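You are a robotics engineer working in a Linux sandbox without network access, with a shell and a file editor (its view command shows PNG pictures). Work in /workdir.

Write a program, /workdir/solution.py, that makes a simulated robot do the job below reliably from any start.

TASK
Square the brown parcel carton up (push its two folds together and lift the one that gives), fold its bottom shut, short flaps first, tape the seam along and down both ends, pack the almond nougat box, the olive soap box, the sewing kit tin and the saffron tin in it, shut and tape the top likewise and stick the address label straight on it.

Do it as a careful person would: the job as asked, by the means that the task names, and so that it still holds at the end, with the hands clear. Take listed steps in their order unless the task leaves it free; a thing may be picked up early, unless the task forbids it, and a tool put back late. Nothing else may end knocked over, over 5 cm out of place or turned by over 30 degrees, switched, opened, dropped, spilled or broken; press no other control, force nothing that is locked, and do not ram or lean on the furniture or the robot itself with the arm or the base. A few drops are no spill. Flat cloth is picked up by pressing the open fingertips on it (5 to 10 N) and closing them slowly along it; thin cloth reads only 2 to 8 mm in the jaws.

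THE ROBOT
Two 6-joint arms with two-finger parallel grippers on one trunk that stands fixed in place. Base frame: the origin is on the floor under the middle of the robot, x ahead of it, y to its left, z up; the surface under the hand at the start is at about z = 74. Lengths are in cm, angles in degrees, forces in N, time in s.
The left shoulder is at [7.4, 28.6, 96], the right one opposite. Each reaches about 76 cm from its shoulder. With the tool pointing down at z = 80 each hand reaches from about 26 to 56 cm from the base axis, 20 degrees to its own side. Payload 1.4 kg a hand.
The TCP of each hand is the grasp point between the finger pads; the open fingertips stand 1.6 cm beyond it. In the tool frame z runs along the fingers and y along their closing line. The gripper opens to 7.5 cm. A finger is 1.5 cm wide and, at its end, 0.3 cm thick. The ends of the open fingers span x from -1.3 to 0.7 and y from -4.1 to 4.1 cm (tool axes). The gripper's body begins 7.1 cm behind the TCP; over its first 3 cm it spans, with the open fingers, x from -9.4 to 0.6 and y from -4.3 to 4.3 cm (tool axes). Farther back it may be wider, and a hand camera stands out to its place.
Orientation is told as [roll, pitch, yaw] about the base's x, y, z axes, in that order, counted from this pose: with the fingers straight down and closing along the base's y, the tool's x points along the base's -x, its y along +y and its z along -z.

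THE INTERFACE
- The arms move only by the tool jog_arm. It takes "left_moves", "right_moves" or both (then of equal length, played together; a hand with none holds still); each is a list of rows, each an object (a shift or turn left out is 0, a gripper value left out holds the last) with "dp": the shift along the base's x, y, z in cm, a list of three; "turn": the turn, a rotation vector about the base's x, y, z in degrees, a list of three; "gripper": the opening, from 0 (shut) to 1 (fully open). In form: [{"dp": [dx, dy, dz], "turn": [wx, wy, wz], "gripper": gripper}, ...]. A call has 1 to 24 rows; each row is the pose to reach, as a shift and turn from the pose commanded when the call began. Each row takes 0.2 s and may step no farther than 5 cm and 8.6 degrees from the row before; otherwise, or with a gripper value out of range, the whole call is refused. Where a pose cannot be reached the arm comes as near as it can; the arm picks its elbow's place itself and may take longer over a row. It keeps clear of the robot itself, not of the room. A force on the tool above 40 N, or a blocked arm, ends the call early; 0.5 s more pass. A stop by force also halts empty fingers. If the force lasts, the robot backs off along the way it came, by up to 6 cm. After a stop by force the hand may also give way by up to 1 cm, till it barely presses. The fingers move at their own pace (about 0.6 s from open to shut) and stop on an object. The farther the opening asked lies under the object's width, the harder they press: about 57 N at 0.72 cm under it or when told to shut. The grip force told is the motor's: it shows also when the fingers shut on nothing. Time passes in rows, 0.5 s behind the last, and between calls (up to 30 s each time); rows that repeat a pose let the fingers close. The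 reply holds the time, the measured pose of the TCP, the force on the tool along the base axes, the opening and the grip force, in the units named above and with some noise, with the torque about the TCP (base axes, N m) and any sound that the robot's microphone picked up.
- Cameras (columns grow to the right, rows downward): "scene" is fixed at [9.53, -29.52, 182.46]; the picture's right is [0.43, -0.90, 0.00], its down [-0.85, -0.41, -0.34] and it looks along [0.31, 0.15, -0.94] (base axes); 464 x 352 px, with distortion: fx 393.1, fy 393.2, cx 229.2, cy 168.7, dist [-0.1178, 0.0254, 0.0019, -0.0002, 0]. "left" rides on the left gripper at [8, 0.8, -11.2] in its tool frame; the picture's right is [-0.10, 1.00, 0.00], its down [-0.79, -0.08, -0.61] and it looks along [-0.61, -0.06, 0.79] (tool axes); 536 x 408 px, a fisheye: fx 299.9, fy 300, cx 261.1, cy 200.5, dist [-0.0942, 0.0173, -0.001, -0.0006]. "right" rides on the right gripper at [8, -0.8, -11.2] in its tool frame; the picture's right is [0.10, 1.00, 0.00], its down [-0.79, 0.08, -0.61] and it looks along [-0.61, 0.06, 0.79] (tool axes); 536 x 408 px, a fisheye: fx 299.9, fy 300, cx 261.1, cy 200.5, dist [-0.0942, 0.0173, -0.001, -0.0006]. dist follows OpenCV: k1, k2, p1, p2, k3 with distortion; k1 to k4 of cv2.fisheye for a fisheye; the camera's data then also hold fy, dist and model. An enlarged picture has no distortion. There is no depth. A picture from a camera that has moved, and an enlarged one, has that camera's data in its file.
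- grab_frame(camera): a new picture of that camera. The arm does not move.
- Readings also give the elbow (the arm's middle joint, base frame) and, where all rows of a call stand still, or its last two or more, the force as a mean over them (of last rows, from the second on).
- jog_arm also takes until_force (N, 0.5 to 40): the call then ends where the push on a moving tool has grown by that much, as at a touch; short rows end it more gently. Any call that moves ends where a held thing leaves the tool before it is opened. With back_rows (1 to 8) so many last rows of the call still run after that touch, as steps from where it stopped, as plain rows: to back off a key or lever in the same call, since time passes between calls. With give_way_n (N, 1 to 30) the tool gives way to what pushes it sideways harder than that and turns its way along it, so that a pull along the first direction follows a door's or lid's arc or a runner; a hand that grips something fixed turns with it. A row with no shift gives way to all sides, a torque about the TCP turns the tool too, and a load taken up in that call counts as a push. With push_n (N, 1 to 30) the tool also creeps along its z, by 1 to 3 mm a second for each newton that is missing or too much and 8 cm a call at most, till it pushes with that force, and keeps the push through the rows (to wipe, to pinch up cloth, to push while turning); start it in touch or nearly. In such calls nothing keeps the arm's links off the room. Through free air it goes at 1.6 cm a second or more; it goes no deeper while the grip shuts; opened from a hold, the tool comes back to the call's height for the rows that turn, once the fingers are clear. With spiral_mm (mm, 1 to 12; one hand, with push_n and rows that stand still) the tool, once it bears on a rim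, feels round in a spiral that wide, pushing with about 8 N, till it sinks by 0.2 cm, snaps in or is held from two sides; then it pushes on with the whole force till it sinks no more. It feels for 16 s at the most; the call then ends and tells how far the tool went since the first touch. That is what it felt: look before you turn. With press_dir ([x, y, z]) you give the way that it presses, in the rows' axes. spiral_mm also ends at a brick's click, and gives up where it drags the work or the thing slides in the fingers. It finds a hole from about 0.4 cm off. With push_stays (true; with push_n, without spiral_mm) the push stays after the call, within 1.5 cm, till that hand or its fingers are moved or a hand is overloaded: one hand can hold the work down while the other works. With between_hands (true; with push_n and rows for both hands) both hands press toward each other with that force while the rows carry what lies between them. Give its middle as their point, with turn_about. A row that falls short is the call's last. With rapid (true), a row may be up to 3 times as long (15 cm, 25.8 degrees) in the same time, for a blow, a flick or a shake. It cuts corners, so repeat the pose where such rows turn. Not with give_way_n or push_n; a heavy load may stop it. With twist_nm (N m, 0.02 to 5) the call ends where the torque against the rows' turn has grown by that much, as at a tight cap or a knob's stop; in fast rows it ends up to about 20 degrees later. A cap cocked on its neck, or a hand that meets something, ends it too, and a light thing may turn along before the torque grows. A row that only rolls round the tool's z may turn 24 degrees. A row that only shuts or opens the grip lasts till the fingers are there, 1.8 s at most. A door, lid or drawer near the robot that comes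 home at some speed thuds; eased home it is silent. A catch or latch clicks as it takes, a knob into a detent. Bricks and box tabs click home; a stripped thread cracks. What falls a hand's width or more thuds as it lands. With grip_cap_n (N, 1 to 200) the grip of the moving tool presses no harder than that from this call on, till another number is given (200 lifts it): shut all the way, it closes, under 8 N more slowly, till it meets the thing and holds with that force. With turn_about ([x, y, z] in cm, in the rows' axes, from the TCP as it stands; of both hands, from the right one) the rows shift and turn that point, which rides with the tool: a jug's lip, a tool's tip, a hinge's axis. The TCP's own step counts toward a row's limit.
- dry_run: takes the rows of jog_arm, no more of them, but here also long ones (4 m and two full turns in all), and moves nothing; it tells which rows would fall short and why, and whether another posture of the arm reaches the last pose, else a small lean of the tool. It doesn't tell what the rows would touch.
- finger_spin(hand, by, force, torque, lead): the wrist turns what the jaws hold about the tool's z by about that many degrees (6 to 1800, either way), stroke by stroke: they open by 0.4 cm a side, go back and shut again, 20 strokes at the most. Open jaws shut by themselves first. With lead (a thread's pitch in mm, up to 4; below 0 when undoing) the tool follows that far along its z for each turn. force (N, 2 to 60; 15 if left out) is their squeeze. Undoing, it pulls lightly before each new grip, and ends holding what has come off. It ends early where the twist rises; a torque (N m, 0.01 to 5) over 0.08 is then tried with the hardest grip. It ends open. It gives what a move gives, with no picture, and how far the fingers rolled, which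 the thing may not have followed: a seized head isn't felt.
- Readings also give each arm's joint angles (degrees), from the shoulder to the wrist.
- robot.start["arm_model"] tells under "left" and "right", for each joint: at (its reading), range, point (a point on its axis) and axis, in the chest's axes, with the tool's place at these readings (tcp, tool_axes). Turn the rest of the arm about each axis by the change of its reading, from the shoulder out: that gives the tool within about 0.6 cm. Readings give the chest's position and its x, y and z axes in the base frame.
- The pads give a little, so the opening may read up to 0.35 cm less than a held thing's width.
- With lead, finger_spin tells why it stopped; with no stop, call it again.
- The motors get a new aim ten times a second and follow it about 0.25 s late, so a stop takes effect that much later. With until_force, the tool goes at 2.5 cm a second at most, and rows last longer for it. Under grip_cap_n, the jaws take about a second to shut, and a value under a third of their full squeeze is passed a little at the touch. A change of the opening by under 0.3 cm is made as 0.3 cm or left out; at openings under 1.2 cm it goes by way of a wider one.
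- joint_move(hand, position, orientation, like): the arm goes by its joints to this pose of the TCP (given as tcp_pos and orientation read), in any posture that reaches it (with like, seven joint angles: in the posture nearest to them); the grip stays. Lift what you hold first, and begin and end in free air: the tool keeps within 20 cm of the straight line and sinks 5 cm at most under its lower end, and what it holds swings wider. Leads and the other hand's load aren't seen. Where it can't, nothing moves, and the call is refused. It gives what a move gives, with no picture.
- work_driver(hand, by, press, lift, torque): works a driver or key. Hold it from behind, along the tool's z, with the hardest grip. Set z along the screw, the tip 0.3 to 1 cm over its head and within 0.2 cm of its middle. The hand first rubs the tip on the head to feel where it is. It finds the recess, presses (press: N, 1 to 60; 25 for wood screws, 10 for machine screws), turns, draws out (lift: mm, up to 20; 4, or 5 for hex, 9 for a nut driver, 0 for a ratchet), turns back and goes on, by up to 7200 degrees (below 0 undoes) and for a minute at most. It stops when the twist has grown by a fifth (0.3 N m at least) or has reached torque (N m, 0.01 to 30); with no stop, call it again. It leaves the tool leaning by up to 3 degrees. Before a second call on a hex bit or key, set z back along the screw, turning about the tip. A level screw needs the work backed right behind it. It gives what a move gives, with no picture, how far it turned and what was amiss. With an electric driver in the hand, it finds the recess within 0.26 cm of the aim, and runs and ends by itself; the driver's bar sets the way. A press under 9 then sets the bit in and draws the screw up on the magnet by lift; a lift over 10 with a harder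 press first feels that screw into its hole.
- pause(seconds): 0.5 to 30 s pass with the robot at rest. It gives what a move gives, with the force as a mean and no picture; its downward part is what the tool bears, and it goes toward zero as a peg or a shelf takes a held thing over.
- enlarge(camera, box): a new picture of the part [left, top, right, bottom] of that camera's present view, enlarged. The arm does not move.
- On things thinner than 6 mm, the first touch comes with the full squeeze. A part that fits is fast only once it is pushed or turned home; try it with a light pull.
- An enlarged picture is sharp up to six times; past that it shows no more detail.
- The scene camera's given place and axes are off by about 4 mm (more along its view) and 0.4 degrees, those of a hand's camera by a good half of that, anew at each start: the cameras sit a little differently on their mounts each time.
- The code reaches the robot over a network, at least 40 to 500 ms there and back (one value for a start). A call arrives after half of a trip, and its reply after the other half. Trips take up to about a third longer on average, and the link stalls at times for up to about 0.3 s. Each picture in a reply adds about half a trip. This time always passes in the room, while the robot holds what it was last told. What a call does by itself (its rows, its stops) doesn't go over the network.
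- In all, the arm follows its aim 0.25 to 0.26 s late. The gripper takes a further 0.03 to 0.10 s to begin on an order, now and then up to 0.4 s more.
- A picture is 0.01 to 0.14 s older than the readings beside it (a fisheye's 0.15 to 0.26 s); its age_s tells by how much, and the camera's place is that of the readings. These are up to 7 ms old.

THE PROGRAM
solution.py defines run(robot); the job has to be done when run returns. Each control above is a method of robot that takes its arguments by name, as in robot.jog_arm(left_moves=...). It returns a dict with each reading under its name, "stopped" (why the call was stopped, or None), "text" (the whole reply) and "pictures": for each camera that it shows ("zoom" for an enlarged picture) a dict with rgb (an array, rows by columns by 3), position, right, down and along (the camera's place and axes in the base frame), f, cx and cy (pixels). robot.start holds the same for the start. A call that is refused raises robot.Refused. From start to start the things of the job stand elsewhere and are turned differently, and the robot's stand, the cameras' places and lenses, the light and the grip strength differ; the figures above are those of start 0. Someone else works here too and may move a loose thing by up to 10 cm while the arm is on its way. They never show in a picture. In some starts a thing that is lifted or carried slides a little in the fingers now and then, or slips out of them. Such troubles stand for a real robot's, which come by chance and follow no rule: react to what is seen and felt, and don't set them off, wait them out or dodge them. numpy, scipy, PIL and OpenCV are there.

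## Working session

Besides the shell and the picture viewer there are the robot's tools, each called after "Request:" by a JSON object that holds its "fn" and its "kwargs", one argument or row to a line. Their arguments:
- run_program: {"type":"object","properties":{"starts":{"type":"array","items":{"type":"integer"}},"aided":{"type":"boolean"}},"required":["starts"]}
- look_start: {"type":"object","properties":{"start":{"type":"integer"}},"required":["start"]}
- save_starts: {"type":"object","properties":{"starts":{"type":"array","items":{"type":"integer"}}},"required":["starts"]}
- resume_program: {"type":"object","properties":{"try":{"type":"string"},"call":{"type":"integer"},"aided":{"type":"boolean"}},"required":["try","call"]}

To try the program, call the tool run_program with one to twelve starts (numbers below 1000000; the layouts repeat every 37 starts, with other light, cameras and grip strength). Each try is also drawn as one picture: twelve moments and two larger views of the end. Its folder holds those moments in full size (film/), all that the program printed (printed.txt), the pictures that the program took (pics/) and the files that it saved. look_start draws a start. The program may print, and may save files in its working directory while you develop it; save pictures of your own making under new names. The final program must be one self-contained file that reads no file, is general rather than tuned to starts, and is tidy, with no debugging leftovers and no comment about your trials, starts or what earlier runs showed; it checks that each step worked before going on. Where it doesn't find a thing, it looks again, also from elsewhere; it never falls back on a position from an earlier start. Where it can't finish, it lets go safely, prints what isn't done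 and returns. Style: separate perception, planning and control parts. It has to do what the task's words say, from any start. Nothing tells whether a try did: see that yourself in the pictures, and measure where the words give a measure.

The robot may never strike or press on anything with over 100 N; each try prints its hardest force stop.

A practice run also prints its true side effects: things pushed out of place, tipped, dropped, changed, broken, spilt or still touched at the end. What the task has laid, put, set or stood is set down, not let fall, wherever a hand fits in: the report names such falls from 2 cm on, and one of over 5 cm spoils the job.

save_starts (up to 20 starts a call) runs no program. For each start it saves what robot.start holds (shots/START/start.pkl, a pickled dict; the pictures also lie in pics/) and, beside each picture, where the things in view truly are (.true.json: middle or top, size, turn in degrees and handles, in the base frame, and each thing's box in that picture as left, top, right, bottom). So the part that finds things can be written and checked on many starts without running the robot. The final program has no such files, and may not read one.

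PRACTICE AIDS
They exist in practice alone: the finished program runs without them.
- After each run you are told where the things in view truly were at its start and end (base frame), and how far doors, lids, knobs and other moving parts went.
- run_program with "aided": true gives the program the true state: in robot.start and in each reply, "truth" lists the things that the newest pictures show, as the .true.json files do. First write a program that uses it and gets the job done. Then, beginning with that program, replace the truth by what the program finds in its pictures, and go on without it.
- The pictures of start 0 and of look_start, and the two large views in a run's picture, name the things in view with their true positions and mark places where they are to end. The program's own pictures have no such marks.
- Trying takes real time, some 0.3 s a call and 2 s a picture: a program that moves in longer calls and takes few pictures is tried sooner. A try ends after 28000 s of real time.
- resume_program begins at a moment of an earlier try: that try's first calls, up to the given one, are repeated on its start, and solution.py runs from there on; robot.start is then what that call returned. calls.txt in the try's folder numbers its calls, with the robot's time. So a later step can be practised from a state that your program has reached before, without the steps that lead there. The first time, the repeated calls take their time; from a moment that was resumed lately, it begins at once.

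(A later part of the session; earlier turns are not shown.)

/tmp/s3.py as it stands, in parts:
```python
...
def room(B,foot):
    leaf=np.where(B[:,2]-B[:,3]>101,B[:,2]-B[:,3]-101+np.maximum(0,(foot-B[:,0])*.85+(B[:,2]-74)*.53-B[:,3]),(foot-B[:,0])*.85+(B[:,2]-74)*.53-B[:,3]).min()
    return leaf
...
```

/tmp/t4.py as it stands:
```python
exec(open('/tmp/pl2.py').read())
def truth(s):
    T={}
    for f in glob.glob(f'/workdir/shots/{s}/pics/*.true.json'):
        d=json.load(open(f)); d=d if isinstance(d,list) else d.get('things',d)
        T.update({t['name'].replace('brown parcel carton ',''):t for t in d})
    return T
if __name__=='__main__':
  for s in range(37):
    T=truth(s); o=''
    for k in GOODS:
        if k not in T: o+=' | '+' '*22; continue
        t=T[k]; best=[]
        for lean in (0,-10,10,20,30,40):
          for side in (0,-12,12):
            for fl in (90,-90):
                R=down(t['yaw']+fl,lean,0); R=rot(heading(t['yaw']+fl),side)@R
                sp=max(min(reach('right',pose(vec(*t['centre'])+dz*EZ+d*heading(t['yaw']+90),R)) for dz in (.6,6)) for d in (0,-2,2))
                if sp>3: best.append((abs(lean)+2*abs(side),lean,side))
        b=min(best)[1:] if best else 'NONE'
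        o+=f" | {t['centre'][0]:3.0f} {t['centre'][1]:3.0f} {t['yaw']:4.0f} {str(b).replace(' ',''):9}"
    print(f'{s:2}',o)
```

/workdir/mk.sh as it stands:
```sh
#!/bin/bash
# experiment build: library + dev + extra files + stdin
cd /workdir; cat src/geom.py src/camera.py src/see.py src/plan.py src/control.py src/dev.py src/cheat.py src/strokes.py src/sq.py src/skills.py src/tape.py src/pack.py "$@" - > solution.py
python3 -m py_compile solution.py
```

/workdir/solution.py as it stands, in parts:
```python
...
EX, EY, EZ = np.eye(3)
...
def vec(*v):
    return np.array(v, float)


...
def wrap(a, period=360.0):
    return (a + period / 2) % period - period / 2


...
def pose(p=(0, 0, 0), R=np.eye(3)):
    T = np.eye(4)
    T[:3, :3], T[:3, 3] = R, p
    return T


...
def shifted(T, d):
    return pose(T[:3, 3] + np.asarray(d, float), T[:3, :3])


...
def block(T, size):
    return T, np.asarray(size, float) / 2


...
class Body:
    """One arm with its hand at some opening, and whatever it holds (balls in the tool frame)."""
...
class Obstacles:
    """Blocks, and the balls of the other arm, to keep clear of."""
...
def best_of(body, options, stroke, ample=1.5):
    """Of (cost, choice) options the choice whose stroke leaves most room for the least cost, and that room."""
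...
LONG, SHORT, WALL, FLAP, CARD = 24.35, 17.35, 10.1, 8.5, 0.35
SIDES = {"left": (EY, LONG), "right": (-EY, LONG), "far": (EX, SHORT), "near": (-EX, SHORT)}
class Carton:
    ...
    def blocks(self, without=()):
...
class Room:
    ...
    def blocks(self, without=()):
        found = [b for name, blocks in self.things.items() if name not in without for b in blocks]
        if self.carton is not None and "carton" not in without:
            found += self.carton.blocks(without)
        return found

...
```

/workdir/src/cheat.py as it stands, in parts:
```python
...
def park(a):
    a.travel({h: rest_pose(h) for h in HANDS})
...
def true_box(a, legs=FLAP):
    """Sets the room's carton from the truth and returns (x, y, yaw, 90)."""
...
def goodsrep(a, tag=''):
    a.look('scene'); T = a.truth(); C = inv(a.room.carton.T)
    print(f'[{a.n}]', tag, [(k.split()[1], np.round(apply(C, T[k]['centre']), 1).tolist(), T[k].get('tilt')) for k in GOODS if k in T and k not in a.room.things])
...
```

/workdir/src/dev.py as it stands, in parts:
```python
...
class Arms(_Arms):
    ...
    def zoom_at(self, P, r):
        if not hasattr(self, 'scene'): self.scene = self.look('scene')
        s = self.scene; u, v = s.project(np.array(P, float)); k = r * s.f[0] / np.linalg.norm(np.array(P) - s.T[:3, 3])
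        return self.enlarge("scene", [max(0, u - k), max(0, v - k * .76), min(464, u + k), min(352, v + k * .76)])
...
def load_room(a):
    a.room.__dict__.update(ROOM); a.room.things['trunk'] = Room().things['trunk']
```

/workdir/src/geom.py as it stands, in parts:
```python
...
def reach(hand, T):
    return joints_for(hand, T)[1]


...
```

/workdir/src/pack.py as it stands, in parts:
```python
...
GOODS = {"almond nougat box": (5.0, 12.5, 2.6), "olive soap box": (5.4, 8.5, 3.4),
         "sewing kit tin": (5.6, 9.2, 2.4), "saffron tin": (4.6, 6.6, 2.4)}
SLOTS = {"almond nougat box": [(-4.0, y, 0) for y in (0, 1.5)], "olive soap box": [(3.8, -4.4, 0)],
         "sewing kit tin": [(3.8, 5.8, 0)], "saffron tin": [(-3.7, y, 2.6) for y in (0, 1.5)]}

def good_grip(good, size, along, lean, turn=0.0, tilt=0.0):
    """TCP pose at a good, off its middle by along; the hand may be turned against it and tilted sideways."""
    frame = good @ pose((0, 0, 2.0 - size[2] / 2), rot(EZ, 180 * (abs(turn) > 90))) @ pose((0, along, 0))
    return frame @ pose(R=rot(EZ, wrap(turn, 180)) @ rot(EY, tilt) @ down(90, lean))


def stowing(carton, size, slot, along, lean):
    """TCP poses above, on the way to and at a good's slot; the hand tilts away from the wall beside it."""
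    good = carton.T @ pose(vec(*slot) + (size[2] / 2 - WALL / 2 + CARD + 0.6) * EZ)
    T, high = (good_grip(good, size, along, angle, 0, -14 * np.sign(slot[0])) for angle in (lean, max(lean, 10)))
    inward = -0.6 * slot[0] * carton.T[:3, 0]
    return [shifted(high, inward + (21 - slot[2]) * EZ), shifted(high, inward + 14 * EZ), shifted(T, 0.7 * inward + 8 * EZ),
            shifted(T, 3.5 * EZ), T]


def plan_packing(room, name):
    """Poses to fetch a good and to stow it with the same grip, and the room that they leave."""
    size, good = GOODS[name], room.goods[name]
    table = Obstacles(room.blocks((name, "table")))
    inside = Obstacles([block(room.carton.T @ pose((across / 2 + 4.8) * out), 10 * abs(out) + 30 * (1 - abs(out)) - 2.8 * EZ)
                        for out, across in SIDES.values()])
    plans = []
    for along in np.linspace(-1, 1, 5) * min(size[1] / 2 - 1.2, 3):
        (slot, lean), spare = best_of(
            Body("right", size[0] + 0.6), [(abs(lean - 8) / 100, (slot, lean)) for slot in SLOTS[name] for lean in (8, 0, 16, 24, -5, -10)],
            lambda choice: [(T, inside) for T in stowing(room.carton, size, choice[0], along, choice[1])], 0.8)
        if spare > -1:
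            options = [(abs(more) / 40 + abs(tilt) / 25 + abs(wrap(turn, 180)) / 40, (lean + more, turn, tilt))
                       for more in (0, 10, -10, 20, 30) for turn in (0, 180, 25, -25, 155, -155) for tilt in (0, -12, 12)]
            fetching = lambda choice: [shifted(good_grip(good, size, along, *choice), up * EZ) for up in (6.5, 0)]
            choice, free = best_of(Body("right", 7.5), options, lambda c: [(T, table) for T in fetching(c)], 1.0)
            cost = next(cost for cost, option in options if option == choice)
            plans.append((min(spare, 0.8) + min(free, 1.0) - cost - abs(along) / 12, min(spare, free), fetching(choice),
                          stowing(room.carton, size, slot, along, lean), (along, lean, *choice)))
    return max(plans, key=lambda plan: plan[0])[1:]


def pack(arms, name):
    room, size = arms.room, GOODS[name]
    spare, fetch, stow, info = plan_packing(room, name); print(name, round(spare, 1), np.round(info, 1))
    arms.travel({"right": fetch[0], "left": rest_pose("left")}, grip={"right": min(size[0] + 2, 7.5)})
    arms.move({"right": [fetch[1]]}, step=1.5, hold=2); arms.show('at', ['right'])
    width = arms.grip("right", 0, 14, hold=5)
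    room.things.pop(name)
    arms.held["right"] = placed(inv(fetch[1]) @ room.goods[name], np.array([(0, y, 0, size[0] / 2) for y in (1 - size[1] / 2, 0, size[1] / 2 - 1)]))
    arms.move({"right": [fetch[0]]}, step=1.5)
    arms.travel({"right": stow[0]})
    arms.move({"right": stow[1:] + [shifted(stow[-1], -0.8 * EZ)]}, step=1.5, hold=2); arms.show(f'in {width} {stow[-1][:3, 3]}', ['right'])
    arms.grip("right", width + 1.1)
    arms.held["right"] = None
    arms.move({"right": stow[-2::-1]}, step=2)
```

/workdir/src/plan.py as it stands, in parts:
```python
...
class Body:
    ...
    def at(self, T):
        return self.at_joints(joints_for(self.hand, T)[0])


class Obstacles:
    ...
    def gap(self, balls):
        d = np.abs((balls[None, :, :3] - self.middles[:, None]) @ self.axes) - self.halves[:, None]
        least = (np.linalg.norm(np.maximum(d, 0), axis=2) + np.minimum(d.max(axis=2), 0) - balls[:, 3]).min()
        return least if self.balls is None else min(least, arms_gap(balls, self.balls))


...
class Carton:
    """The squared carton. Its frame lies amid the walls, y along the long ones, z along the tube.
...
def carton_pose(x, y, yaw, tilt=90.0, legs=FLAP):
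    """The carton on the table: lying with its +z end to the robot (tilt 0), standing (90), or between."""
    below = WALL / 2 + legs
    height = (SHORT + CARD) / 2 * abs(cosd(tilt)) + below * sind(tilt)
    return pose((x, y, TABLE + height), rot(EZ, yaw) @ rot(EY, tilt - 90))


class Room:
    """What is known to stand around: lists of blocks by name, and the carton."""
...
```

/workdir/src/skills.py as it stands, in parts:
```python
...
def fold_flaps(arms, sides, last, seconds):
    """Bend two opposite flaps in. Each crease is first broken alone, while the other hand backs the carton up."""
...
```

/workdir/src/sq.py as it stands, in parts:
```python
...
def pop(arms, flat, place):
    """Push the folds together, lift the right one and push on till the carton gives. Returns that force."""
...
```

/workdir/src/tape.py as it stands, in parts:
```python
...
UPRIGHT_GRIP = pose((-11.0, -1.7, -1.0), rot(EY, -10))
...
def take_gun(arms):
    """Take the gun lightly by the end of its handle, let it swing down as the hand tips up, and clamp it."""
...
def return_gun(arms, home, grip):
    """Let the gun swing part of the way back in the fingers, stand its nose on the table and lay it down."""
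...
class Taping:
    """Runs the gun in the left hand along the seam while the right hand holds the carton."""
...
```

```bash
cd /workdir/src; cat dev.py cheat.py see.py; cat ../res.py; cat /tmp/m.py; cat /tmp/pl2.py
```

```text
# ---- development only ----
import pickle
np.set_printoptions(suppress=True, linewidth=200, precision=2)
_Arms = Arms
class Arms(_Arms):
    def __init__(self, robot, room):
        super().__init__(robot, room)
        self.n = globals().get('N0', 0); self.log = []; self.extra = None
        if globals().get('AIM0'): self.aim = {h: np.array(T) for h, T in AIM0.items()}
    def call(self, name, **k):
        r = super().call(name, **k); self.n += 1
        if r.get('heard') and 'rip' not in r['heard']: print('  HEARD', self.n, r['heard'])
        if r.get('stopped'): print('  STOP', self.n, r['stopped'][:110])
        for key in r:
            if 'out of reach' in key: print('  SHORT', self.n, key[:5], r[key][:110])
        return r
    def play(self, rows, grip=None, **o):
        for h, P in rows.items():
            m = min((reach(h, T), k) for k, T in enumerate(P))
            if m[0] < -1.5: print('  !! reach', self.n, h, round(m[0], 1), np.round(joints_for(h, P[m[1]])[0]))
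        s = super().play(rows, grip, **o)
        self.log.append((self.n, dict(self.aim))); pickle.dump(self.log, open('log.pkl', 'wb'))
        return s
    def truth(self):
        return {t["name"].replace("brown parcel carton ", ""): t for t in self.state.get("truth", [])}
    def show(self, tag="", hands=HANDS):
        s = f"[{self.n}] {tag}"
        for h in hands:
            T, A = self.at(h), self.aim[h]
            s += f" | {h[0]} {np.round(T[:3, 3], 1)} e{np.round(T[:3, 3] - A[:3, 3], 1)} r{np.round(rotvec(T[:3, :3] @ A[:3, :3].T), 0)} F{np.round(self.force(h), 0)} o{self.opening(h)}"
        print(s)
    def zoom_at(self, P, r):
        if not hasattr(self, 'scene'): self.scene = self.look('scene')
        s = self.scene; u, v = s.project(np.array(P, float)); k = r * s.f[0] / np.linalg.norm(np.array(P) - s.T[:3, 3])
        return self.enlarge("scene", [max(0, u - k), max(0, v - k * .76), min(464, u + k), min(352, v + k * .76)])
_route = route
def route(body, A, B, obstacles):
    nodes, lack = _route(body, A, B, obstacles)
    if lack > .8: print('  route lacks', body.hand, round(lack, 1), len(nodes))
    return nodes, lack
def leaflet_blocks(foot, y, yaw=0):
    return [block(pose((foot, y, TABLE), rot(EZ, yaw) @ rot(EY, 32)) @ pose((5, 0, 15.5)), (10, 41, 31.5))]
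def room7():
    r = Room()
    r.things.update(wall=[span((-40, 54, 60), (120, 90, 170))], leaflet=leaflet_blocks(72, -3.5), gun=[block(pose((48, 26.3, 76.9)), (30.7, 12.5, 5.8))], feeder=[block(pose((53.1, 42.5, 77.7)), (16, 12, 7.6))],
                    goods=[span((30, -55, 74), (66, -27, 77.6))], rest=[span((30, -100, 74), (70, -55, 82))])
    return r
def flaps(a, tag=''):
    a.look('scene'); T = a.truth()
    print(f"[{a.n}] {tag}", {k.replace(" flap", "").replace("bottom", "b").replace("top", "t"): round(t["now"]) for k, t in T.items() if "now" in t and (abs(t["now"]) > 3 and "back wall" not in k)}, T.get("inside", {}).get("top"), T.get("inside", {}).get("yaw"))
def boxrep(a, tag=''):
    a.look('scene'); T = a.truth(); g = lambda k, f: T.get(k, {}).get(f)
    ax = g('left wall', 'axis') or g('right wall', 'axis') or [0, 0, 0]
    print(f'[{a.n}]', tag, 'L', g('left wall', 'centre'), 'R', g('right wall', 'centre'), 'sq', g('left wall', 'now') or g('right wall', 'now'), 'tilt', round(math.degrees(math.atan2(ax[2], -ax[0]))),
          '| tips', *[np.round(a.fingertip(h), 1) for h in HANDS], 'F', *[np.round(a.force(h)) for h in HANDS])
def crep(a, tag=''):
    a.look('scene'); T = a.truth(); C = inv(a.room.carton.T); s = ''
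    for k, t in T.items():
        if 'now' in t and ('wall' in k and 'back' not in k or 'flap' in k and t['pivot'][2] > a.room.carton.T[2, 3]):
            s += f" {k.split()[0][0]}{k.split()[1][0]} {t['now']:.0f}" + (f"@{np.round(apply(C, t['pivot'])[:2], 1)}" if 'flap' in k else '')
    print(f'[{a.n}]', tag, s, '| tips', *[np.round(apply(C, a.fingertip(h)) - 5.05 * EZ, 1) for h in HANDS], 'F', *[np.round(C[:3, :3] @ a.force(h)) for h in HANDS])
def load_room(a):
    a.room.__dict__.update(ROOM); a.room.things['trunk'] = Room().things['trunk']


# ---- development only: the survey from the truth ----
def park(a):
    a.travel({h: rest_pose(h) for h in HANDS})
GOODS = {"almond nougat box": (5, 12.5, 2.6), "olive soap box": (5.4, 8.5, 3.4), "sewing kit tin": (5.6, 9.2, 2.4), "saffron tin": (4.6, 6.6, 2.4)}
def survey(a, move=True):
    room = a.room
    T = dict(a.truth())
    room.things['low'] = [span((17, -120, 74), (120, 80, 82))]
    room.things['leaflet'] = leaflet_blocks(57, -5)
    if move: park(a)
    cam = a.look('scene'); T.update(a.truth())
    pickle.dump((a.state['pictures'], T), open('survey.pkl', 'wb'))
    del room.things['low']
    near, left, foot, end = find_bounds(cam)
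    room.near, room.left, room.foot = near, left, foot
    g = T['red tape gun']; l = T['address label']
    room.gun = pose(g['centre'], rot(EZ, g['yaw']))
    room.things.update(wall=[span((-40, left + 0.5, 60), (120, 90, 170))], leaflet=leaflet_blocks(foot, end - 20.5) + leaflet_blocks(foot, end - 62),
                       gun=[block(room.gun @ pose((-9, -1.7, 0)), (13, 3, 3)), block(room.gun @ pose((3.7, .9, 0)), (11, 11, 5.8)), block(room.gun @ pose((12, -3.5, 0)), (7, 6, 5.8))],
                       feeder=[block(pose(l['centre'], rot(EZ, l['yaw'] + 90)) @ pose((1.8, 0, -3.8)), (15, 12, 7.6))], rest=[span((25, -100, 74), (70, -56, 82))])
    room.goods = {k: pose(T[k]['centre'], rot(EZ, T[k]['yaw'])) for k in GOODS if k in T}
    for k, P in room.goods.items(): room.things[k] = [block(P, GOODS[k])]
    c = T['inside']; yaw = c['yaw'] + 90
    flat = pose(np.r_[c['top'][:2], 74] + 4.5 * heading(yaw) - 8.5 * heading(yaw + 90), rot(EZ, yaw))
    print('bounds', np.round((near, left, foot, end), 1), 'flat', flat[:2, 3], yaw, 'gun', room.gun[:2, 3])
    pickle.dump(room.__dict__, open('room.pkl', 'wb'))
    return flat
def wallrep(a, tag=''):
    a.look('scene'); T = a.truth(); w = T.get('left wall') or T.get('right wall') or {}
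    print(f'[{a.n}]', tag, w.get('now'), T.get('inside', {}).get('top'), T.get('inside', {}).get('yaw'))
def true_tube(a):
    a.look('scene'); T = a.truth(); c = T['inside']; yaw = c['yaw'] + 90; w = (T.get('left wall') or T.get('right wall'))['now']
    p = np.r_[c['top'][:2], 0] + 4.5 * heading(yaw) - 8.6 * cosd(w) * heading(yaw + 90)
    return (p[0], p[1], yaw, 0), w
def work_spot(room, yaws=(-45, -15, 0)):
    obstacles = Obstacles(room.blocks(("table", "carton", "trunk")))
    ring = np.array([(x, y, z, 0) for x in np.linspace(-9, 9, 5) for y in np.linspace(-12.5, 12.5, 7) for z in (0, 8, 16)], float)
    def rating(x, y):
        gap = min(obstacles.gap(placed(pose((x, y, TABLE), rot(EZ, a)), ring)) for a in yaws)
        return min(gap, 6) - 2 * max(room.near + 13 - x, 0) - abs(x - 38) / 3 - abs(y - 0) / 8
    return max(itertools.product(np.arange(32., 52), np.arange(-14., 16)), key=lambda p: rating(*p))
def true_standing(a):
    a.look('scene'); T = a.truth(); c = T['inside']
    P = [t for k, t in T.items() if k.endswith('flap') and t['pivot'][2] > 88]
    print('standing', c['top'], c['yaw'], [(k[:5], t['pivot'][:2], round(t['now'])) for k, t in T.items() if k.endswith('flap') and t['pivot'][2] > 88], (T.get('left wall') or T.get('right wall') or {}).get('now'))
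def true_box(a, legs=FLAP):
    """Sets the room's carton from the truth and returns (x, y, yaw, 90)."""
    a.look('scene'); T = a.truth(); old = a.room.carton
    P = [(k, vec(*t['centre']), vec(*t['pivot'])) for k, t in T.items() if k.endswith('wall')]
    F = [(k, vec(*t['pivot']), vec(*t['axis'])) for k, t in T.items() if k.endswith('flap') and abs(t['axis'][2]) < .2]
    guess = old.T[:3, 3]; est = []; yaws = []
    for k, p, ax in F:
        short = k.split()[0] in ('left', 'right'); n = unit(np.cross(ax, EZ)); n *= np.sign(n @ (p - guess))
        est.append(p[:2] - n[:2] * (12.17 if short else 8.67)); yaws.append(wrap(yaw_of(n) - 90 * short - old.yaw, 180) + old.yaw)
    x, y = np.mean(est, axis=0); yaw = float(np.mean(yaws))
    a.room.carton = old.moved(carton_pose(x, y, yaw, 90, legs)); print(f'true box {x:.1f} {y:.1f} {yaw:.1f}')
    return (x, y, yaw, 90)
def true_gun(a, look=True):
    if look: a.look('scene')
    t = a.truth()['red tape gun']; c = vec(*t['centre']); m = vec(*t['handles'][0])
    Y = a.at('left')[:3, 1]; d = c - m
    n = unit(np.cross(d, Y)); X = rot(n, -math.degrees(math.atan2(1.7, 9.4))) @ unit(d)
    return pose(c, np.column_stack([X, np.cross(n, X), n]))
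def griprep(a, tag=''):
    g = inv(true_gun(a)) @ a.at('left')
    print(f'[{a.n}]', tag, 'grip', np.round(g[:3, 3], 1), 'rv', np.round(rotvec(g[:3, :3]), 1), 'o', a.opening('left'), a.state['left_gripper_force'])
    return g
def rollrep(a, tag=''):
    a.look('scene'); T = a.truth(); C = inv(a.room.carton.T); s = ''
    try:
        G = C @ true_gun(a, False); r = apply(G, ROLLER)
        s = f's {-r[1]:.1f} n {r[0]:.1f} z {r[2] - TOP:.1f} g {math.degrees(math.asin(G[1, 0])):.0f} side {math.degrees(math.asin(G[0, 0])):.0f}'
    except KeyError: pass
    f = [(k[0], round(t['now']), np.round(apply(C, t['pivot'])[:2], 1).tolist()) for k, t in T.items() if k[:4] in ('fron', 'back') and 'flap' in k and t['pivot'][2] > a.room.carton.T[2, 3]]
    if f == getattr(a, 'f0', None): f = ''
    else: a.f0 = f
    print(f'[{a.n}]', tag, s, f, *a.heard); a.heard = []
def hold_gun(a, g):
    a.held['left'] = placed(inv(g), GUN_BODY); a.weight['left'] = (GUN_WEIGHT, apply(inv(g), (2, 0, 0))); a.room.things.pop('gun', None)
def goodsrep(a, tag=''):
    a.look('scene'); T = a.truth(); C = inv(a.room.carton.T)
    print(f'[{a.n}]', tag, [(k.split()[1], np.round(apply(C, T[k]['centre']), 1).tolist(), T[k].get('tilt')) for k in GOODS if k in T and k not in a.room.things])
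VIEWS = []
def record(a, tag, cams, **ctx):
    VIEWS.append(dict(tag=tag, n=a.n, cams=cams, truth=a.truth(), at={h: a.at(h) for h in HANDS}, opening={h: a.opening(h) for h in HANDS}, **ctx))
    pickle.dump(VIEWS, open('views.pkl', 'wb'))
def sight_gun(a, guess):
    a.look('scene')
    try: return true_gun(a, False)
    except KeyError: print('gun unseen'); return guess


class Plan:
    """A picture redrawn as a map of the level plane at height z; rows run along x, columns along y."""

    def __init__(self, camera, z, low=(10, -70), high=(90, 70), cell=0.3):
        self.low, self.cell = vec(*low), cell
        self.x, self.y = np.meshgrid(*(np.arange(a, b, cell) for a, b in zip(low, high)), indexing="ij")
        uv = camera.project(np.stack([self.x, self.y, np.full_like(self.x, z)], -1)).astype(np.float32)
        self.rgb = cv2.remap(camera.rgb, uv[..., 0], uv[..., 1], cv2.INTER_LINEAR).astype(np.float32)
        self.seen = ((uv > 0) & (uv < vec(*camera.rgb.shape[1::-1]) - 1)).all(axis=-1)


def tint(rgb):
    """Log ratios of red and of blue to green: the same in light and shade."""
    logs = np.log(np.asarray(rgb, np.float32) + 6)
    return logs[..., ::2] - logs[..., 1:2]


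def table_tint(plan):
    """The commonest greenish tint of a map of the table."""
    tints = tint(cv2.blur(plan.rgb, (3, 3)))[plan.seen & (plan.rgb[..., 1] > 35) & (plan.x > 25)]
    tints = tints[tints.sum(axis=1) < -0.16]
    counts, *edges = np.histogram2d(*tints.T, bins=60, range=[(-0.9, 0.3), (-0.8, 0.4)])
    peak = np.unravel_index(np.argmax(ndimage.gaussian_filter(counts, 1.5)), counts.shape)
    return vec(edges[0][peak[0]], edges[1][peak[1]]) + 0.01


def step_in(profile, width):
    """The index at which a profile rises most."""
    kernel = np.r_[np.ones(width), -np.ones(width)]
    return int(np.argmax(np.convolve(profile, kernel, "valid"))) + width


def find_bounds(camera):
    """The table's near edge (x), its left edge (y), and the foot (x) and left end (y) of the leaflet that stands on it."""
    plan = Plan(camera, TABLE)
    bare = (np.linalg.norm(tint(cv2.blur(plan.rgb, (3, 3))) - table_tint(plan), axis=-1) < 0.11) & plan.seen
    x, y = plan.x[:, 0], plan.y[0]
    near = x[step_in(bare[x < 42][:, y < 42].mean(axis=1), 8)]
    left = y[::-1][step_in(bare[x > near + 2][:, y > 36].mean(axis=0)[::-1], 8)]
    beyond = x > near + 30
    foot = x[::-1][step_in(bare[beyond][:, (y > left - 75) & (y < left - 45)].mean(axis=1)[::-1], 6)]
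    end = y[step_in(bare[(x > foot + 0.5) & (x < foot + 3)].mean(axis=0) * (y > left - 55), 10)]
    return near, left, foot, end
import sys,glob,pickle
# res.py run call [roomrun] -> prints code that restores the commanded poses and the room
run=sorted(glob.glob(f'/workdir/runs/{sys.argv[1]}*'))[-1]; n=int(sys.argv[2])
L=[e for e in pickle.load(open(run+'/log.pkl','rb')) if e[0]<=n]
print(f"N0={n}\nAIM0=",{h:T.round(6).tolist() for h,T in L[-1][1].items()} if L else None)
s=run.split('_')[-1]; rs=sorted(glob.glob(f'/workdir/runs/*_{s}/room.pkl'))
if rs: print('ROOM=pickle.loads(',pickle.dumps(pickle.load(open(rs[-1],'rb'))),')')
import sys,glob
from PIL import Image
# m.py run cols width names...
run=sorted(glob.glob(f'/workdir/runs/{sys.argv[1]}*'))[-1]; cols=int(sys.argv[2]); w=int(sys.argv[3]); h=int(w*.76)
F=[]
for n in sys.argv[4:]:
    pat,_,sl=n.partition('@'); L=sorted(glob.glob(f'{run}/{pat}' if '/' in pat else f'{run}/pics/*{pat}*.png'))
    F+= L if not sl else ([L[int(sl)]] if ':' not in sl else L[slice(*[int(v) if v else None for v in sl.split(':')])])
W=Image.new('RGB',(w*cols,h*((len(F)+cols-1)//cols)))
for k,f in enumerate(F): W.paste(Image.open(f).convert('RGB').resize((w,h),Image.LANCZOS),(w*(k%cols),h*(k//cols)))
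W.save('/workdir/v/m.png'); print([f.split('/')[-1] for f in F])
import pickle,json,glob,sys
for f in ('geom','camera','see','plan','control','dev','cheat','strokes','sq','skills','tape','pack'): exec(open(f'/workdir/src/{f}.py').read())
def room_of(s):
    r=Room(); r.__dict__.update(pickle.load(open(sorted(glob.glob(f'/workdir/runs/*_start{s}/room.pkl'))[-1],'rb'))); r.things['trunk']=Room().things['trunk']; return r
```

```bash
cd /workdir; ls runs/109_start7 runs/109_start7/pics runs/109_start7/film | head -70; python3 /tmp/m.py 109 2 600 scene@0:4
```

```text
runs/109_start7:
calls.txt
film
film.png
log.pkl
pics
printed.txt
solution.py

runs/109_start7/film:
00_387s.png
01_456s.png
02_540s.png
03_596s.png
04_621s.png
05_656s.png
06_684s.png
07_700s.png
08_707s.png
09_716s.png
10_745s.png
11_760s.png

runs/109_start7/pics:
246_scene.json
246_scene.png
276_scene.json
276_scene.png
277_scene.json
277_scene.png
281_scene.json
281_scene.png
284_scene.json
284_scene.png
288_scene.json
288_scene.png
291_scene.json
291_scene.png
292_scene.json
292_scene.png
295_scene.json
295_scene.png
298_scene.json
298_scene.png
301_scene.json
301_scene.png
304_scene.json
304_scene.png
305_scene.json
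305_scene.png
313_scene.json
313_scene.png
315_scene.json
315_scene.png
322_scene.json
322_scene.png
323_scene.json
323_scene.png
325_scene.json
325_scene.png
327_scene.json
327_scene.png
329_scene.json
329_scene.png
331_scene.json
331_scene.png
334_scene.json
334_scene.png
336_scene.json
336_scene.png
['246_scene.png', '276_scene.png', '277_scene.png', '281_scene.png']
```

View /workdir/v/m.png

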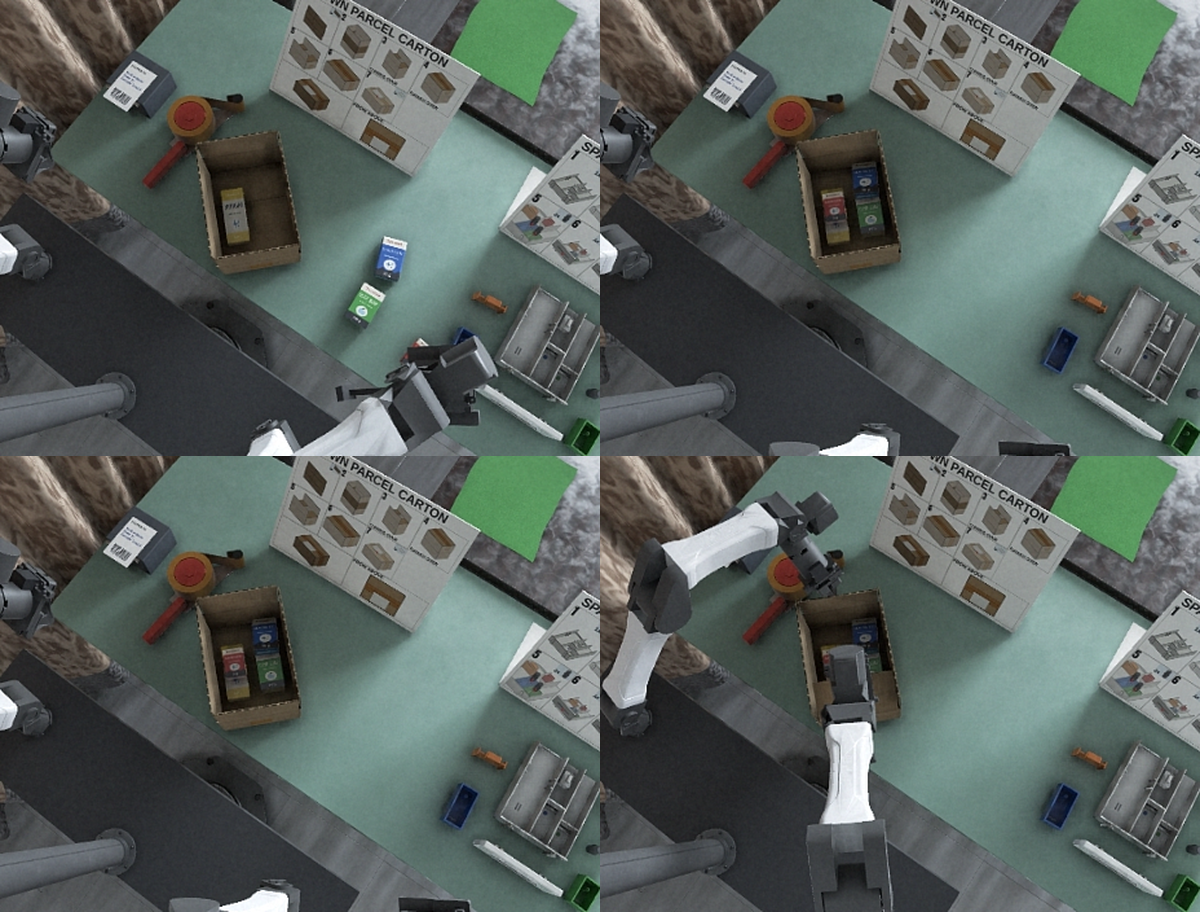

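```bash
cd /workdir
python3 - <<'E'
import re
p='/workdir/src/pack.py'; s=open(p).read()
a=s.index('SLOTS ='); b=s.index('def good_grip')
s=s[:a]+'''SLOTS = {"almond nougat box": (-4.0, 0.5, 0), "olive soap box": (3.8, -3.3, 0),
         "sewing kit tin": (3.8, 7.3, 0), "saffron tin": (-3.7, 0.5, 2.6)}


'''+s[b:]
a=s.index('def stowing'); b=s.index('def pack(')
s=s[:a]+'''def stowing(carton, size, slot, along, lean):
    """TCP poses above, on the way to and at a good's slot. The hand enters amid the flaps, tilted away from the wall."""
    good = carton.T @ pose(vec(*slot) + (size[2] / 2 - WALL / 2 + CARD + 0.6) * EZ)
    T, high = (good_grip(good, size, along, angle, 0, -14 * np.sign(slot[0])) for angle in (lean, max(lean, 10)))
    inward, amid = -0.6 * slot[0] * carton.T[:3, 0], (0.7 + 0.16 * lean - slot[1] - along) * carton.T[:3, 1]
    return [shifted(high, inward + amid + (21 - slot[2]) * EZ), shifted(T, inward + amid + (12 - slot[2]) * EZ),
            shifted(T, 0.4 * inward + amid + max(5 - slot[2], 3) * EZ), shifted(T, min(4, 5 - slot[2]) * EZ), T]


def plan_packing(room, name):
    """Poses to fetch a good and to stow it with the same grip, and the room that they leave."""
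    size, good, slot = GOODS[name], room.goods[name], SLOTS[name]
    table = Obstacles(room.blocks((name, "table")))
    inside = Obstacles([block(room.carton.T @ pose((across / 2 + 4.8) * out), 10 * abs(out) + 30 * (1 - abs(out)) - 2.8 * EZ)
                        for out, across in SIDES.values()])
    plans = []
    for along in np.linspace(-1, 1, 9) * min(size[1] / 2 - 1.3, 3):
        lean, spare = best_of(Body("right", size[0] + 0.6), [(abs(lean - 8) / 100, lean) for lean in range(0, 29, 4)],
                              lambda lean: [(T, inside) for T in stowing(room.carton, size, slot, along, lean)], 1.0)
        if spare > -1:
            options = [(abs(more) / 40 + abs(tilt) / 25 + abs(wrap(turn, 180)) / 40, (lean + more, turn, tilt))
                       for more in (0, 10, -10, 20, 30) for turn in (0, 180, 25, -25, 155, -155) for tilt in (0, -12, 12)]
            fetching = lambda choice: [shifted(good_grip(good, size, along, *choice), up * EZ) for up in (6.5, 0)]
            choice, free = best_of(Body("right", 7.5), options, lambda c: [(T, table) for T in fetching(c)], 1.0)
            cost = next(cost for cost, option in options if option == choice)
            plans.append((min(spare, 1.0) + min(free, 1.0) - cost - abs(along) / 12, min(spare, free), fetching(choice),
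                          stowing(room.carton, size, slot, along, lean), (along, lean, *choice)))
    return max(plans, key=lambda plan: plan[0])[1:]


'''+s[b:]
open(p,'w').write(s)
E
cat /tmp/t5.py; grep -n "^def run" -A40 runs/109_start7/solution.py | cut -c1-220
```

```text
exec(open('/tmp/t4.py').read().split("if __name__")[0])
import time
t0=time.time()
for s in range(37):
    T=truth(s); r=Room(); r.goods={k:pose(T[k]['centre'],rot(EZ,T[k]['yaw'])) for k in GOODS if k in T}
    for k,P in r.goods.items(): r.things[k]=[block(P,GOODS[k])]
    r.carton=Carton(carton_pose(42,1,-47,90,CARD),0,90); o=''
    for k in r.goods:
        sp,f,st,info=plan_packing(r,k); r.things.pop(k); o+=f' | {sp:4.1f} '+' '.join(f'{v:.0f}' for v in info).ljust(17)
    print(f'{s:2}',o)
print(time.time()-t0)
1368:def run(robot):
1369-    a=Arms(robot,Room()); load_room(a); a.room.things.pop("almond nougat box")
1370-    a.room.carton=Carton(carton_pose(42.2,1,-45.8,90,CARD),0,90)
1371-    for name in list(GOODS)[1:]: pack(a,name)
1372-    park(a); true_box(a,CARD); goodsrep(a)
1373-    fold_flaps(a,dict(left='left',right='right'),130,20); true_box(a,CARD)
1374-    fold_flaps(a,dict(left='near',right='far'),100,8); true_box(a,CARD)
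1375-    home=a.room.gun; t=Taping(a,take_gun(a)); t.run(); a.zoom_at(a.room.carton.T[:3,3],20)
1376-    return_gun(a,home,UPRIGHT_GRIP); park(a); true_box(a,CARD); a.zoom_at(a.room.carton.T[:3,3],20)
```

```bash
cd /workdir; python3 /tmp/t5.py 2>&1 | cut -c1-130 | head -40; python3 res.py 108_start7 201 > /tmp/r.py; ./mk.sh /tmp/r.py <<'EOF'
def run(robot):
    a=Arms(robot,Room()); load_room(a); a.room.things.pop("almond nougat box")
    a.room.carton=Carton(carton_pose(42.2,1,-45.8,90,CARD),0,90)
    for name in list(GOODS)[1:]: pack(a,name)
    park(a); true_box(a,CARD); goodsrep(a)
    fold_flaps(a,dict(left='left',right='right'),140,15); true_box(a,CARD)
    fold_flaps(a,dict(left='near',right='far'),100,8); true_box(a,CARD)
    if a.n > 0 and any('STOP' in str(x) for x in a.heard): return
    home=a.room.gun; t=Taping(a,take_gun(a)); t.run(); a.zoom_at(a.room.carton.T[:3,3],20)
    return_gun(a,home,UPRIGHT_GRIP); park(a); true_box(a,CARD); a.zoom_at(a.room.carton.T[:3,3],20)
EOF
```

```text
Traceback (most recent call last):
  File "/tmp/t5.py", line 9, in <module>
    sp,f,st,info=plan_packing(r,k); r.things.pop(k); o+=f' | {sp:4.1f} '+' '.join(f'{v:.0f}' for v in info).ljust(17)
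                 ~~~~~~~~~~~~^^^^^
  File "<string>", line 46, in plan_packing
ValueError: max() iterable argument is empty
```

Request:
{"fn": "resume_program", "kwargs": {
  "try": "108_start7",
  "call": 201,
  "aided": true
}}

```text
start 7: the program crashed; ended at 457 s after 0 calls; force stops 0; side effects: none; picture: runs/110_start7/film.png
truly, at the start (base frame, cm): brown parcel carton middle [46.0, 4.5, 74.2], turned -90.0 degrees; almond nougat box middle [60.4, -43.7, 75.3], turned -1.0 degrees; brown parcel carton inside top [41.5, 4.5, 82.8], turned -90.0 degrees; olive soap box middle [39.0, -31.2, 75.7], turned -88.0 degrees; sewing kit tin middle [51.2, -30.5, 75.2], turned -71.0 degrees; saffron tin middle [36.4, -46.7, 75.2], turned -98.0 degrees; address label middle [50.5, 42.5, 81.5], turned -90.0 degrees; drawer front panel middle [38.3, -70.0, 77.6], turned -90.0 degrees; softener insert middle [42.5, -53.6, 75.9], turned -87.0 degrees; label feeder middle [53.1, 42.5, 77.7], turned -90.0 degrees; liquid detergent gate middle [55.0, -54.0, 76.8], turned -85.0 degrees; red tape gun middle [49.4, 26.5, 76.9], turned 0.0 degrees; soap drawer body middle [54.6, -70.0, 76.4], turned -90.0 degrees; bleach insert middle [41.5, -85.9, 75.9], turned -94.0 degrees; brown parcel carton left bottom flap middle [37.0, 8.0, 74.9], turned to 0.0 degrees (shut 90.0, open 0.0); brown parcel carton left wall middle [46.0, 8.0, 74.9], turned to 2.0 degrees (shut 90.0, open 0.0)
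truly, at the end (base frame, cm): brown parcel carton middle [48.2, -5.3, 79.2], turned -135.0 degrees; almond nougat box middle [39.5, 3.9, 76.0], turned -47.0 degrees; brown parcel carton inside top [42.1, 0.8, 74.8], turned -135.0 degrees; olive soap box middle [39.0, -31.2, 75.7], turned -88.0 degrees; sewing kit tin middle [51.2, -30.5, 75.2], turned -71.0 degrees; saffron tin middle [36.4, -46.7, 75.2], turned -98.0 degrees; address label middle [50.5, 42.5, 81.5], turned -90.0 degrees; brown parcel carton back top flap middle [36.2, 7.1, 88.6], turned to 1.1 degrees (shut 90.0, open 0.0); softener insert middle [42.5, -53.6, 75.9], turned -87.0 degrees; drawer front panel middle [38.3, -70.0, 77.6], turned -90.0 degrees; liquid detergent gate middle [55.0, -54.0, 76.8], turned -85.0 degrees; brown parcel carton back wall middle [36.2, 7.2, 79.2], turned to 89.2 degrees (shut 90.0, open 0.0); brown parcel carton left top flap middle [50.8, 9.5, 88.2], turned to 1.2 degrees (shut 90.0, open 0.0); brown parcel carton right top flap middle [33.6, -7.7, 88.2], turned to -0.0 degrees (shut 90.0, open 0.0); red tape gun middle [49.1, 25.9, 76.9], turned -4.0 degrees; brown parcel carton left wall middle [50.8, 9.5, 79.2], turned to 90.8 degrees (shut 90.0, open 0.0)
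truly, parts that move: brown parcel carton left bottom flap turns from 90 (shut) to 0 (open) degrees: 0 at the start, 0 to 0 on the way, 0 at the end; brown parcel carton left wall turns from 90 (shut) to 0 (open) degrees: 2 at the start, 2 to 90.8 on the way, 90.8 at the end; brown parcel carton back top flap turns from 90 (shut) to 0 (open) degrees: 1.1 at the start, 1.1 to 1.1 on the way, 1.1 at the end; brown parcel carton back wall turns from 90 (shut) to 0 (open) degrees: 89.2 at the start, 89.2 to 89.2 on the way, 89.2 at the end; brown parcel carton left top flap turns from 90 (shut) to 0 (open) degrees: 1.2 at the start, 1.2 to 1.2 on the way, 1.2 at the end; brown parcel carton right top flap turns from 90 (shut) to 0 (open) degrees: -0 at the start, -0 to -0 on the way, -0 at the end
Traceback (most recent call last):
  File "solution.py", line 1370, in run
    for name in list(GOODS)[1:]: pack(a,name)
                                 ~~~~^^^^^^^^
  File "solution.py", line 1352, in pack
    spare, fetch, stow, info = plan_packing(room, name); print(name, round(spare, 1), np.round(info, 1))
                               ~~~~~~~~~~~~^^^^^^^^^^^^
  File "solution.py", line 1347, in plan_packing
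    return max(plans, key=lambda plan: plan[0])[1:]
           ~~~^^^^^^^^^^^^^^^^^^^^^^^^^^^^^^^^^
ValueError: max() iterable argument is empty
```

```bash
cd /workdir; cat > /tmp/t6.py <<'E'
exec(open('/tmp/pl2.py').read())
c=Carton(carton_pose(42,1,-47,90,CARD),0,90)
inside = Obstacles([block(c.T @ pose((across / 2 + 4.8) * out), 10 * abs(out) + 30 * (1 - abs(out)) - 2.8 * EZ) for out, across in SIDES.values()])
for k,al in zip(GOODS,(0,2.9,-2,0)):
    for lean in (0,8,16,24):
        b=Body('right',GOODS[k][0]+.6); P=stowing(c,GOODS[k],SLOTS[k],al,lean)
        print(k[:6],lean,[ (round(reach('right',T)),round(inside.gap(b.at(T)),1)) for T in P])
E
python3 /tmp/t6.py
```

```text
almond 0 [(-11, np.float64(4.8)), (-12, np.float64(3.0)), (0, np.float64(1.6)), (2, np.float64(0.7)), (6, np.float64(0.7))]
almond 8 [(-18, np.float64(4.3)), (-1, np.float64(3.2)), (12, np.float64(1.6)), (22, np.float64(0.3)), (26, np.float64(0.3))]
almond 16 [(-11, np.float64(4.8)), (12, np.float64(3.1)), (24, np.float64(1.5)), (42, np.float64(-1.0)), (46, np.float64(-1.0))]
almond 24 [(2, np.float64(5.5)), (25, np.float64(3.0)), (38, np.float64(1.4)), (62, np.float64(-2.2)), (67, np.float64(-2.2))]
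olive  0 [(-10, np.float64(4.9)), (-10, np.float64(3.0)), (1, np.float64(1.6)), (8, np.float64(0.7)), (12, np.float64(0.7))]
olive  8 [(-16, np.float64(4.5)), (1, np.float64(3.1)), (13, np.float64(1.5)), (28, np.float64(-0.6)), (32, np.float64(-0.6))]
olive  16 [(-9, np.float64(4.9)), (14, np.float64(3.0)), (26, np.float64(1.5)), (48, np.float64(-1.9)), (52, np.float64(-1.9))]
olive  24 [(4, np.float64(5.5)), (27, np.float64(2.9)), (39, np.float64(1.4)), (65, np.float64(-3.1)), (72, np.float64(-3.1))]
sewing 0 [(-10, np.float64(4.9)), (-10, np.float64(2.9)), (1, np.float64(1.5)), (-25, np.float64(0.7)), (-22, np.float64(0.7))]
sewing 8 [(-16, np.float64(4.5)), (1, np.float64(3.0)), (13, np.float64(1.4)), (-5, np.float64(-0.7)), (-2, np.float64(-1.3))]
sewing 16 [(-9, np.float64(4.9)), (14, np.float64(2.9)), (26, np.float64(1.4)), (15, np.float64(-0.4)), (18, np.float64(-0.4))]
sewing 24 [(4, np.float64(5.5)), (27, np.float64(2.8)), (39, np.float64(1.3)), (35, np.float64(0.4)), (39, np.float64(0.4))]
saffro 0 [(-11, np.float64(4.9)), (-12, np.float64(3.3)), (-1, np.float64(2.0)), (1, np.float64(1.2)), (4, np.float64(1.2))]
saffro 8 [(-18, np.float64(4.5)), (-1, np.float64(3.5)), (11, np.float64(1.7)), (21, np.float64(0.3)), (23, np.float64(0.3))]
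saffro 16 [(-11, np.float64(5.0)), (12, np.float64(3.4)), (23, np.float64(1.7)), (41, np.float64(-1.0)), (44, np.float64(-1.0))]
saffro 24 [(2, np.float64(5.7)), (25, np.float64(3.1)), (37, np.float64(1.8)), (60, np.float64(-2.2)), (64, np.float64(-2.2))]
```

```bash
cd /workdir; python3 - <<'E'
p='/workdir/src/pack.py'; s=open(p).read()
a=s.index('def stowing'); b=s.index('def plan_packing')
s=s[:a]+'''def stowing(carton, size, slot, along, lean):
    """TCP poses above, on the way to and at a good's slot. The hand enters amid the flaps, tilted away from the wall."""
    good = carton.T @ pose(vec(*slot) + (size[2] / 2 - WALL / 2 + CARD + 0.6) * EZ)

    def station(height, angle, inward, amid):
        shift = vec(-inward * slot[0], amid * (0.5 + 0.15 * angle - slot[1] - along), max(height - slot[2], 0))
        return shifted(good_grip(good, size, along, angle, 0, -14 * np.sign(slot[0])), carton.T[:3, :3] @ shift)

    return [station(21, 28, 0.6, 0.3), station(12, max(lean, 12), 0.6, 1), station(6, max(lean, 4), 0.3, 1),
            station(4.2 + slot[2] / 3, lean, 0, 0), station(0, lean, 0, 0)]


'''+s[b:]
open(p,'w').write(s)
E
python3 /tmp/t6.py | sed 's/np.float64//g'; python3 /tmp/t5.py 2>&1 | cut -c1-130 | head -40
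```

```text
almond 0 [(26, (5.5)), (7, (3.2)), (6, (1.8)), (2, (0.7)), (6, (0.7))]
almond 8 [(26, (5.5)), (7, (3.2)), (12, (1.6)), (22, (0.3)), (26, (0.3))]
almond 16 [(26, (5.5)), (14, (3.1)), (25, (1.4)), (42, (-1.0)), (46, (-1.0))]
almond 24 [(26, (5.5)), (27, (2.7)), (39, (1.4)), (62, (-2.2)), (67, (-2.2))]
olive  0 [(31, (5.5)), (9, (3.1)), (7, (1.8)), (8, (0.7)), (12, (0.7))]
olive  8 [(31, (5.5)), (9, (3.1)), (13, (1.6)), (28, (-0.6)), (32, (-0.6))]
olive  16 [(31, (5.5)), (16, (3.0)), (26, (1.4)), (48, (-1.9)), (52, (-1.9))]
olive  24 [(31, (5.5)), (29, (2.7)), (40, (1.4)), (64, (-3.1)), (72, (-3.1))]
sewing 0 [(10, (5.5)), (9, (3.0)), (7, (1.7)), (-26, (0.7)), (-22, (0.7))]
sewing 8 [(10, (5.5)), (9, (3.0)), (13, (1.6)), (-6, (-0.7)), (-2, (-1.3))]
sewing 16 [(10, (5.5)), (16, (2.9)), (26, (1.4)), (15, (-0.4)), (18, (-0.4))]
sewing 24 [(10, (5.5)), (29, (2.7)), (40, (1.4)), (35, (0.4)), (39, (0.4))]
saffro 0 [(26, (5.7)), (7, (3.5)), (5, (1.8)), (1, (1.2)), (4, (1.2))]
saffro 8 [(26, (5.7)), (7, (3.5)), (12, (1.6)), (21, (0.3)), (23, (0.3))]
saffro 16 [(26, (5.7)), (14, (3.4)), (25, (1.4)), (41, (-1.0)), (44, (-1.0))]
saffro 24 [(26, (5.7)), (27, (2.7)), (38, (1.4)), (60, (-2.2)), (64, (-2.2))]
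 0  |  0.6 0 4 4 180 0       |  0.7 3 0 0 0 0         |  0.3 -1 28 28 0 0      |  1.1 0 4 24 180 0     
 1  |  0.6 0 4 4 0 0         |  0.7 3 0 0 0 0         |  0.3 -1 28 28 0 0      |  1.1 0 4 14 0 0       
 2  |  0.6 0 4 4 180 0       |  0.7 3 0 0 0 0         |  0.3 -1 28 28 0 0      |  1.1 0 4 4 0 12       
 3  |  0.6 0 4 4 180 0       |  0.7 3 0 0 0 0         |  0.3 -1 28 28 0 0      | -0.1 1 8 38 155 -12   
 4  |  0.6 0 4 4 180 0       |  0.7 3 0 0 0 0         |  0.3 -1 28 28 0 0      |  1.1 0 4 4 0 0        
 5  |  0.6 0 4 4 0 0         |  0.7 3 0 0 0 0         |  0.3 -1 28 28 180 0    |  1.1 0 4 34 25 12     
 6  |  0.6 0 4 4 0 0         |  0.7 3 0 30 180 0      |  0.3 -1 28 28 0 0      |  1.1 0 4 4 0 0        
 7  |  0.6 0 4 4 0 -12       |  0.7 3 0 0 0 0         |  0.3 -1 28 28 0 0      |  1.1 0 4 4 0 0        
 8  |  0.6 0 4 4 0 0         |  0.7 3 0 0 180 0       |  0.3 -1 28 38 180 0    |  1.1 0 4 34 180 0     
 9  |  0.6 0 4 4 180 0       |  0.7 3 0 0 0 12        |  0.3 -1 28 28 0 0      |  1.1 0 4 24 0 0       
10  |  0.6 0 4 4 0 0         |  0.7 3 0 0 0 0         |  0.3 -1 28 28 0 0      |  1.0 1 8 8 0 0        
11  |  0.6 0 4 4 0 0         |  0.7 3 0 0 0 0         |  0.3 -1 28 28 0 0      |  1.1 1 8 28 0 0       
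12  |  0.6 0 4 4 180 0       |  0.7 3 0 0 180 0       |  0.3 -1 28 28 0 0      |  1.1 0 4 4 180 0      
13  |  0.6 0 4 4 0 0         |  0.7 3 0 -10 0 0       |  0.3 -1 28 28 0 0      |  1.1 0 4 4 0 0        
14  |  0.6 0 4 4 0 0         |  0.7 3 0 20 0 0        |  0.3 -1 28 28 180 0    |  1.1 1 8 8 0 0        
15  |  0.6 0 4 4 0 0         |  0.7 3 0 0 0 0         |  0.3 -1 28 28 180 0    |  1.1 0 4 4 0 0        
16  |  0.6 0 4 4 0 0         |  0.7 3 0 0 0 0         |  0.5 -3 16 16 180 -12  |  1.1 0 4 14 0 0       
17  |  0.6 0 4 4 0 0         |  0.7 3 0 30 0 0        |  0.3 -1 28 48 180 0    |  0.5 1 8 38 25 12     
18  |  0.6 0 4 4 0 0         |  0.7 3 0 0 180 0       |  0.3 -1 28 28 0 0      |  1.1 0 4 4 180 0      
19  |  0.6 0 4 4 180 0       |  0.7 3 0 0 0 0         |  0.3 -1 28 28 0 0      |  1.1 0 4 4 0 0        
20  |  0.6 0 4 4 180 0       |  0.7 3 0 0 0 0         |  0.3 -1 28 28 0 0      |  1.1 0 4 4 0 0        
21  |  0.6 0 4 4 0 0         |  0.7 3 0 0 0 0         |  0.3 -1 28 48 180 0    |  1.1 0 4 34 180 0     
22  |  0.6 2 8 -2 0 0        |  0.7 3 0 0 180 0       |  0.3 -1 28 28 0 0      |  1.1 0 4 4 0 0        
23  |  0.6 0 4 4 180 0       |  0.7 3 0 0 0 0         |  0.3 -1 28 28 0 0      |  1.1 0 4 34 180 0     
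24  |  0.6 0 4 4 0 0         |  0.7 3 0 0 0 0         |  0.3 -1 28 28 0 0      |  1.1 0 4 4 180 0      
25  |  0.6 0 4 4 0 0         |  0.7 3 0 0 180 0       |  0.3 -1 28 28 0 0      |  1.1 0 4 4 0 0        
26  |  0.6 0 4 4 180 0       |  0.7 3 0 0 180 0       |  0.3 -1 28 28 0 0      |  1.1 0 4 4 180 0      
27  |  0.7 -1 0 -10 180 0    |  0.7 3 0 0 180 0       |  0.3 -1 28 28 180 0    |  1.1 0 4 4 180 0      
28  |  0.6 0 4 4 180 0       |  0.7 3 0 0 0 0         |  0.3 -1 28 28 0 0      |  1.1 1 8 28 25 12     
29  |  0.6 0 4 4 180 0       |  0.7 3 0 10 0 0        |  0.3 -1 28 28 0 0      |  1.1 0 4 4 0 0        
30  |  0.6 0 4 4 0 0         |  0.7 3 0 0 0 0         |  0.3 -1 28 38 180 0    |  1.1 0 4 24 0 0       
31  |  0.6 0 4 4 180 0       |  0.7 3 0 0 155 0       |  0.3 -1 28 28 0 0      |  1.1 0 4 34 0 -12     
32  |  0.6 0 4 4 180 0       |  0.7 3 0 0 0 0         |  0.3 -1 28 28 0 0      |  1.1 0 4 4 0 12       
33  |  0.6 0 4 4 0 0         |  0.7 3 0 0 0 0         |  0.3 -1 28 28 0 0      |  1.1 0 4 4 0 0        
34  |  0.6 0 4 4 180 12      |  0.7 3 0 0 0 0         |  0.3 -1 28 28 180 0    |  1.1 0 4 4 0 0        
35  |  0.6 0 4 4 180 0       |  0.7 3 0 0 0 0         |  0.3 -1 28 28 180 0    |  1.1 0 4 4 180 -12    
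36  |  0.6 0 4 4 0 0         |  0.7 3 0 0 0 0         |  0.3 -1 28 28 0 0      |  1.1 0 4 34 0 0       
10.660775899887085
```

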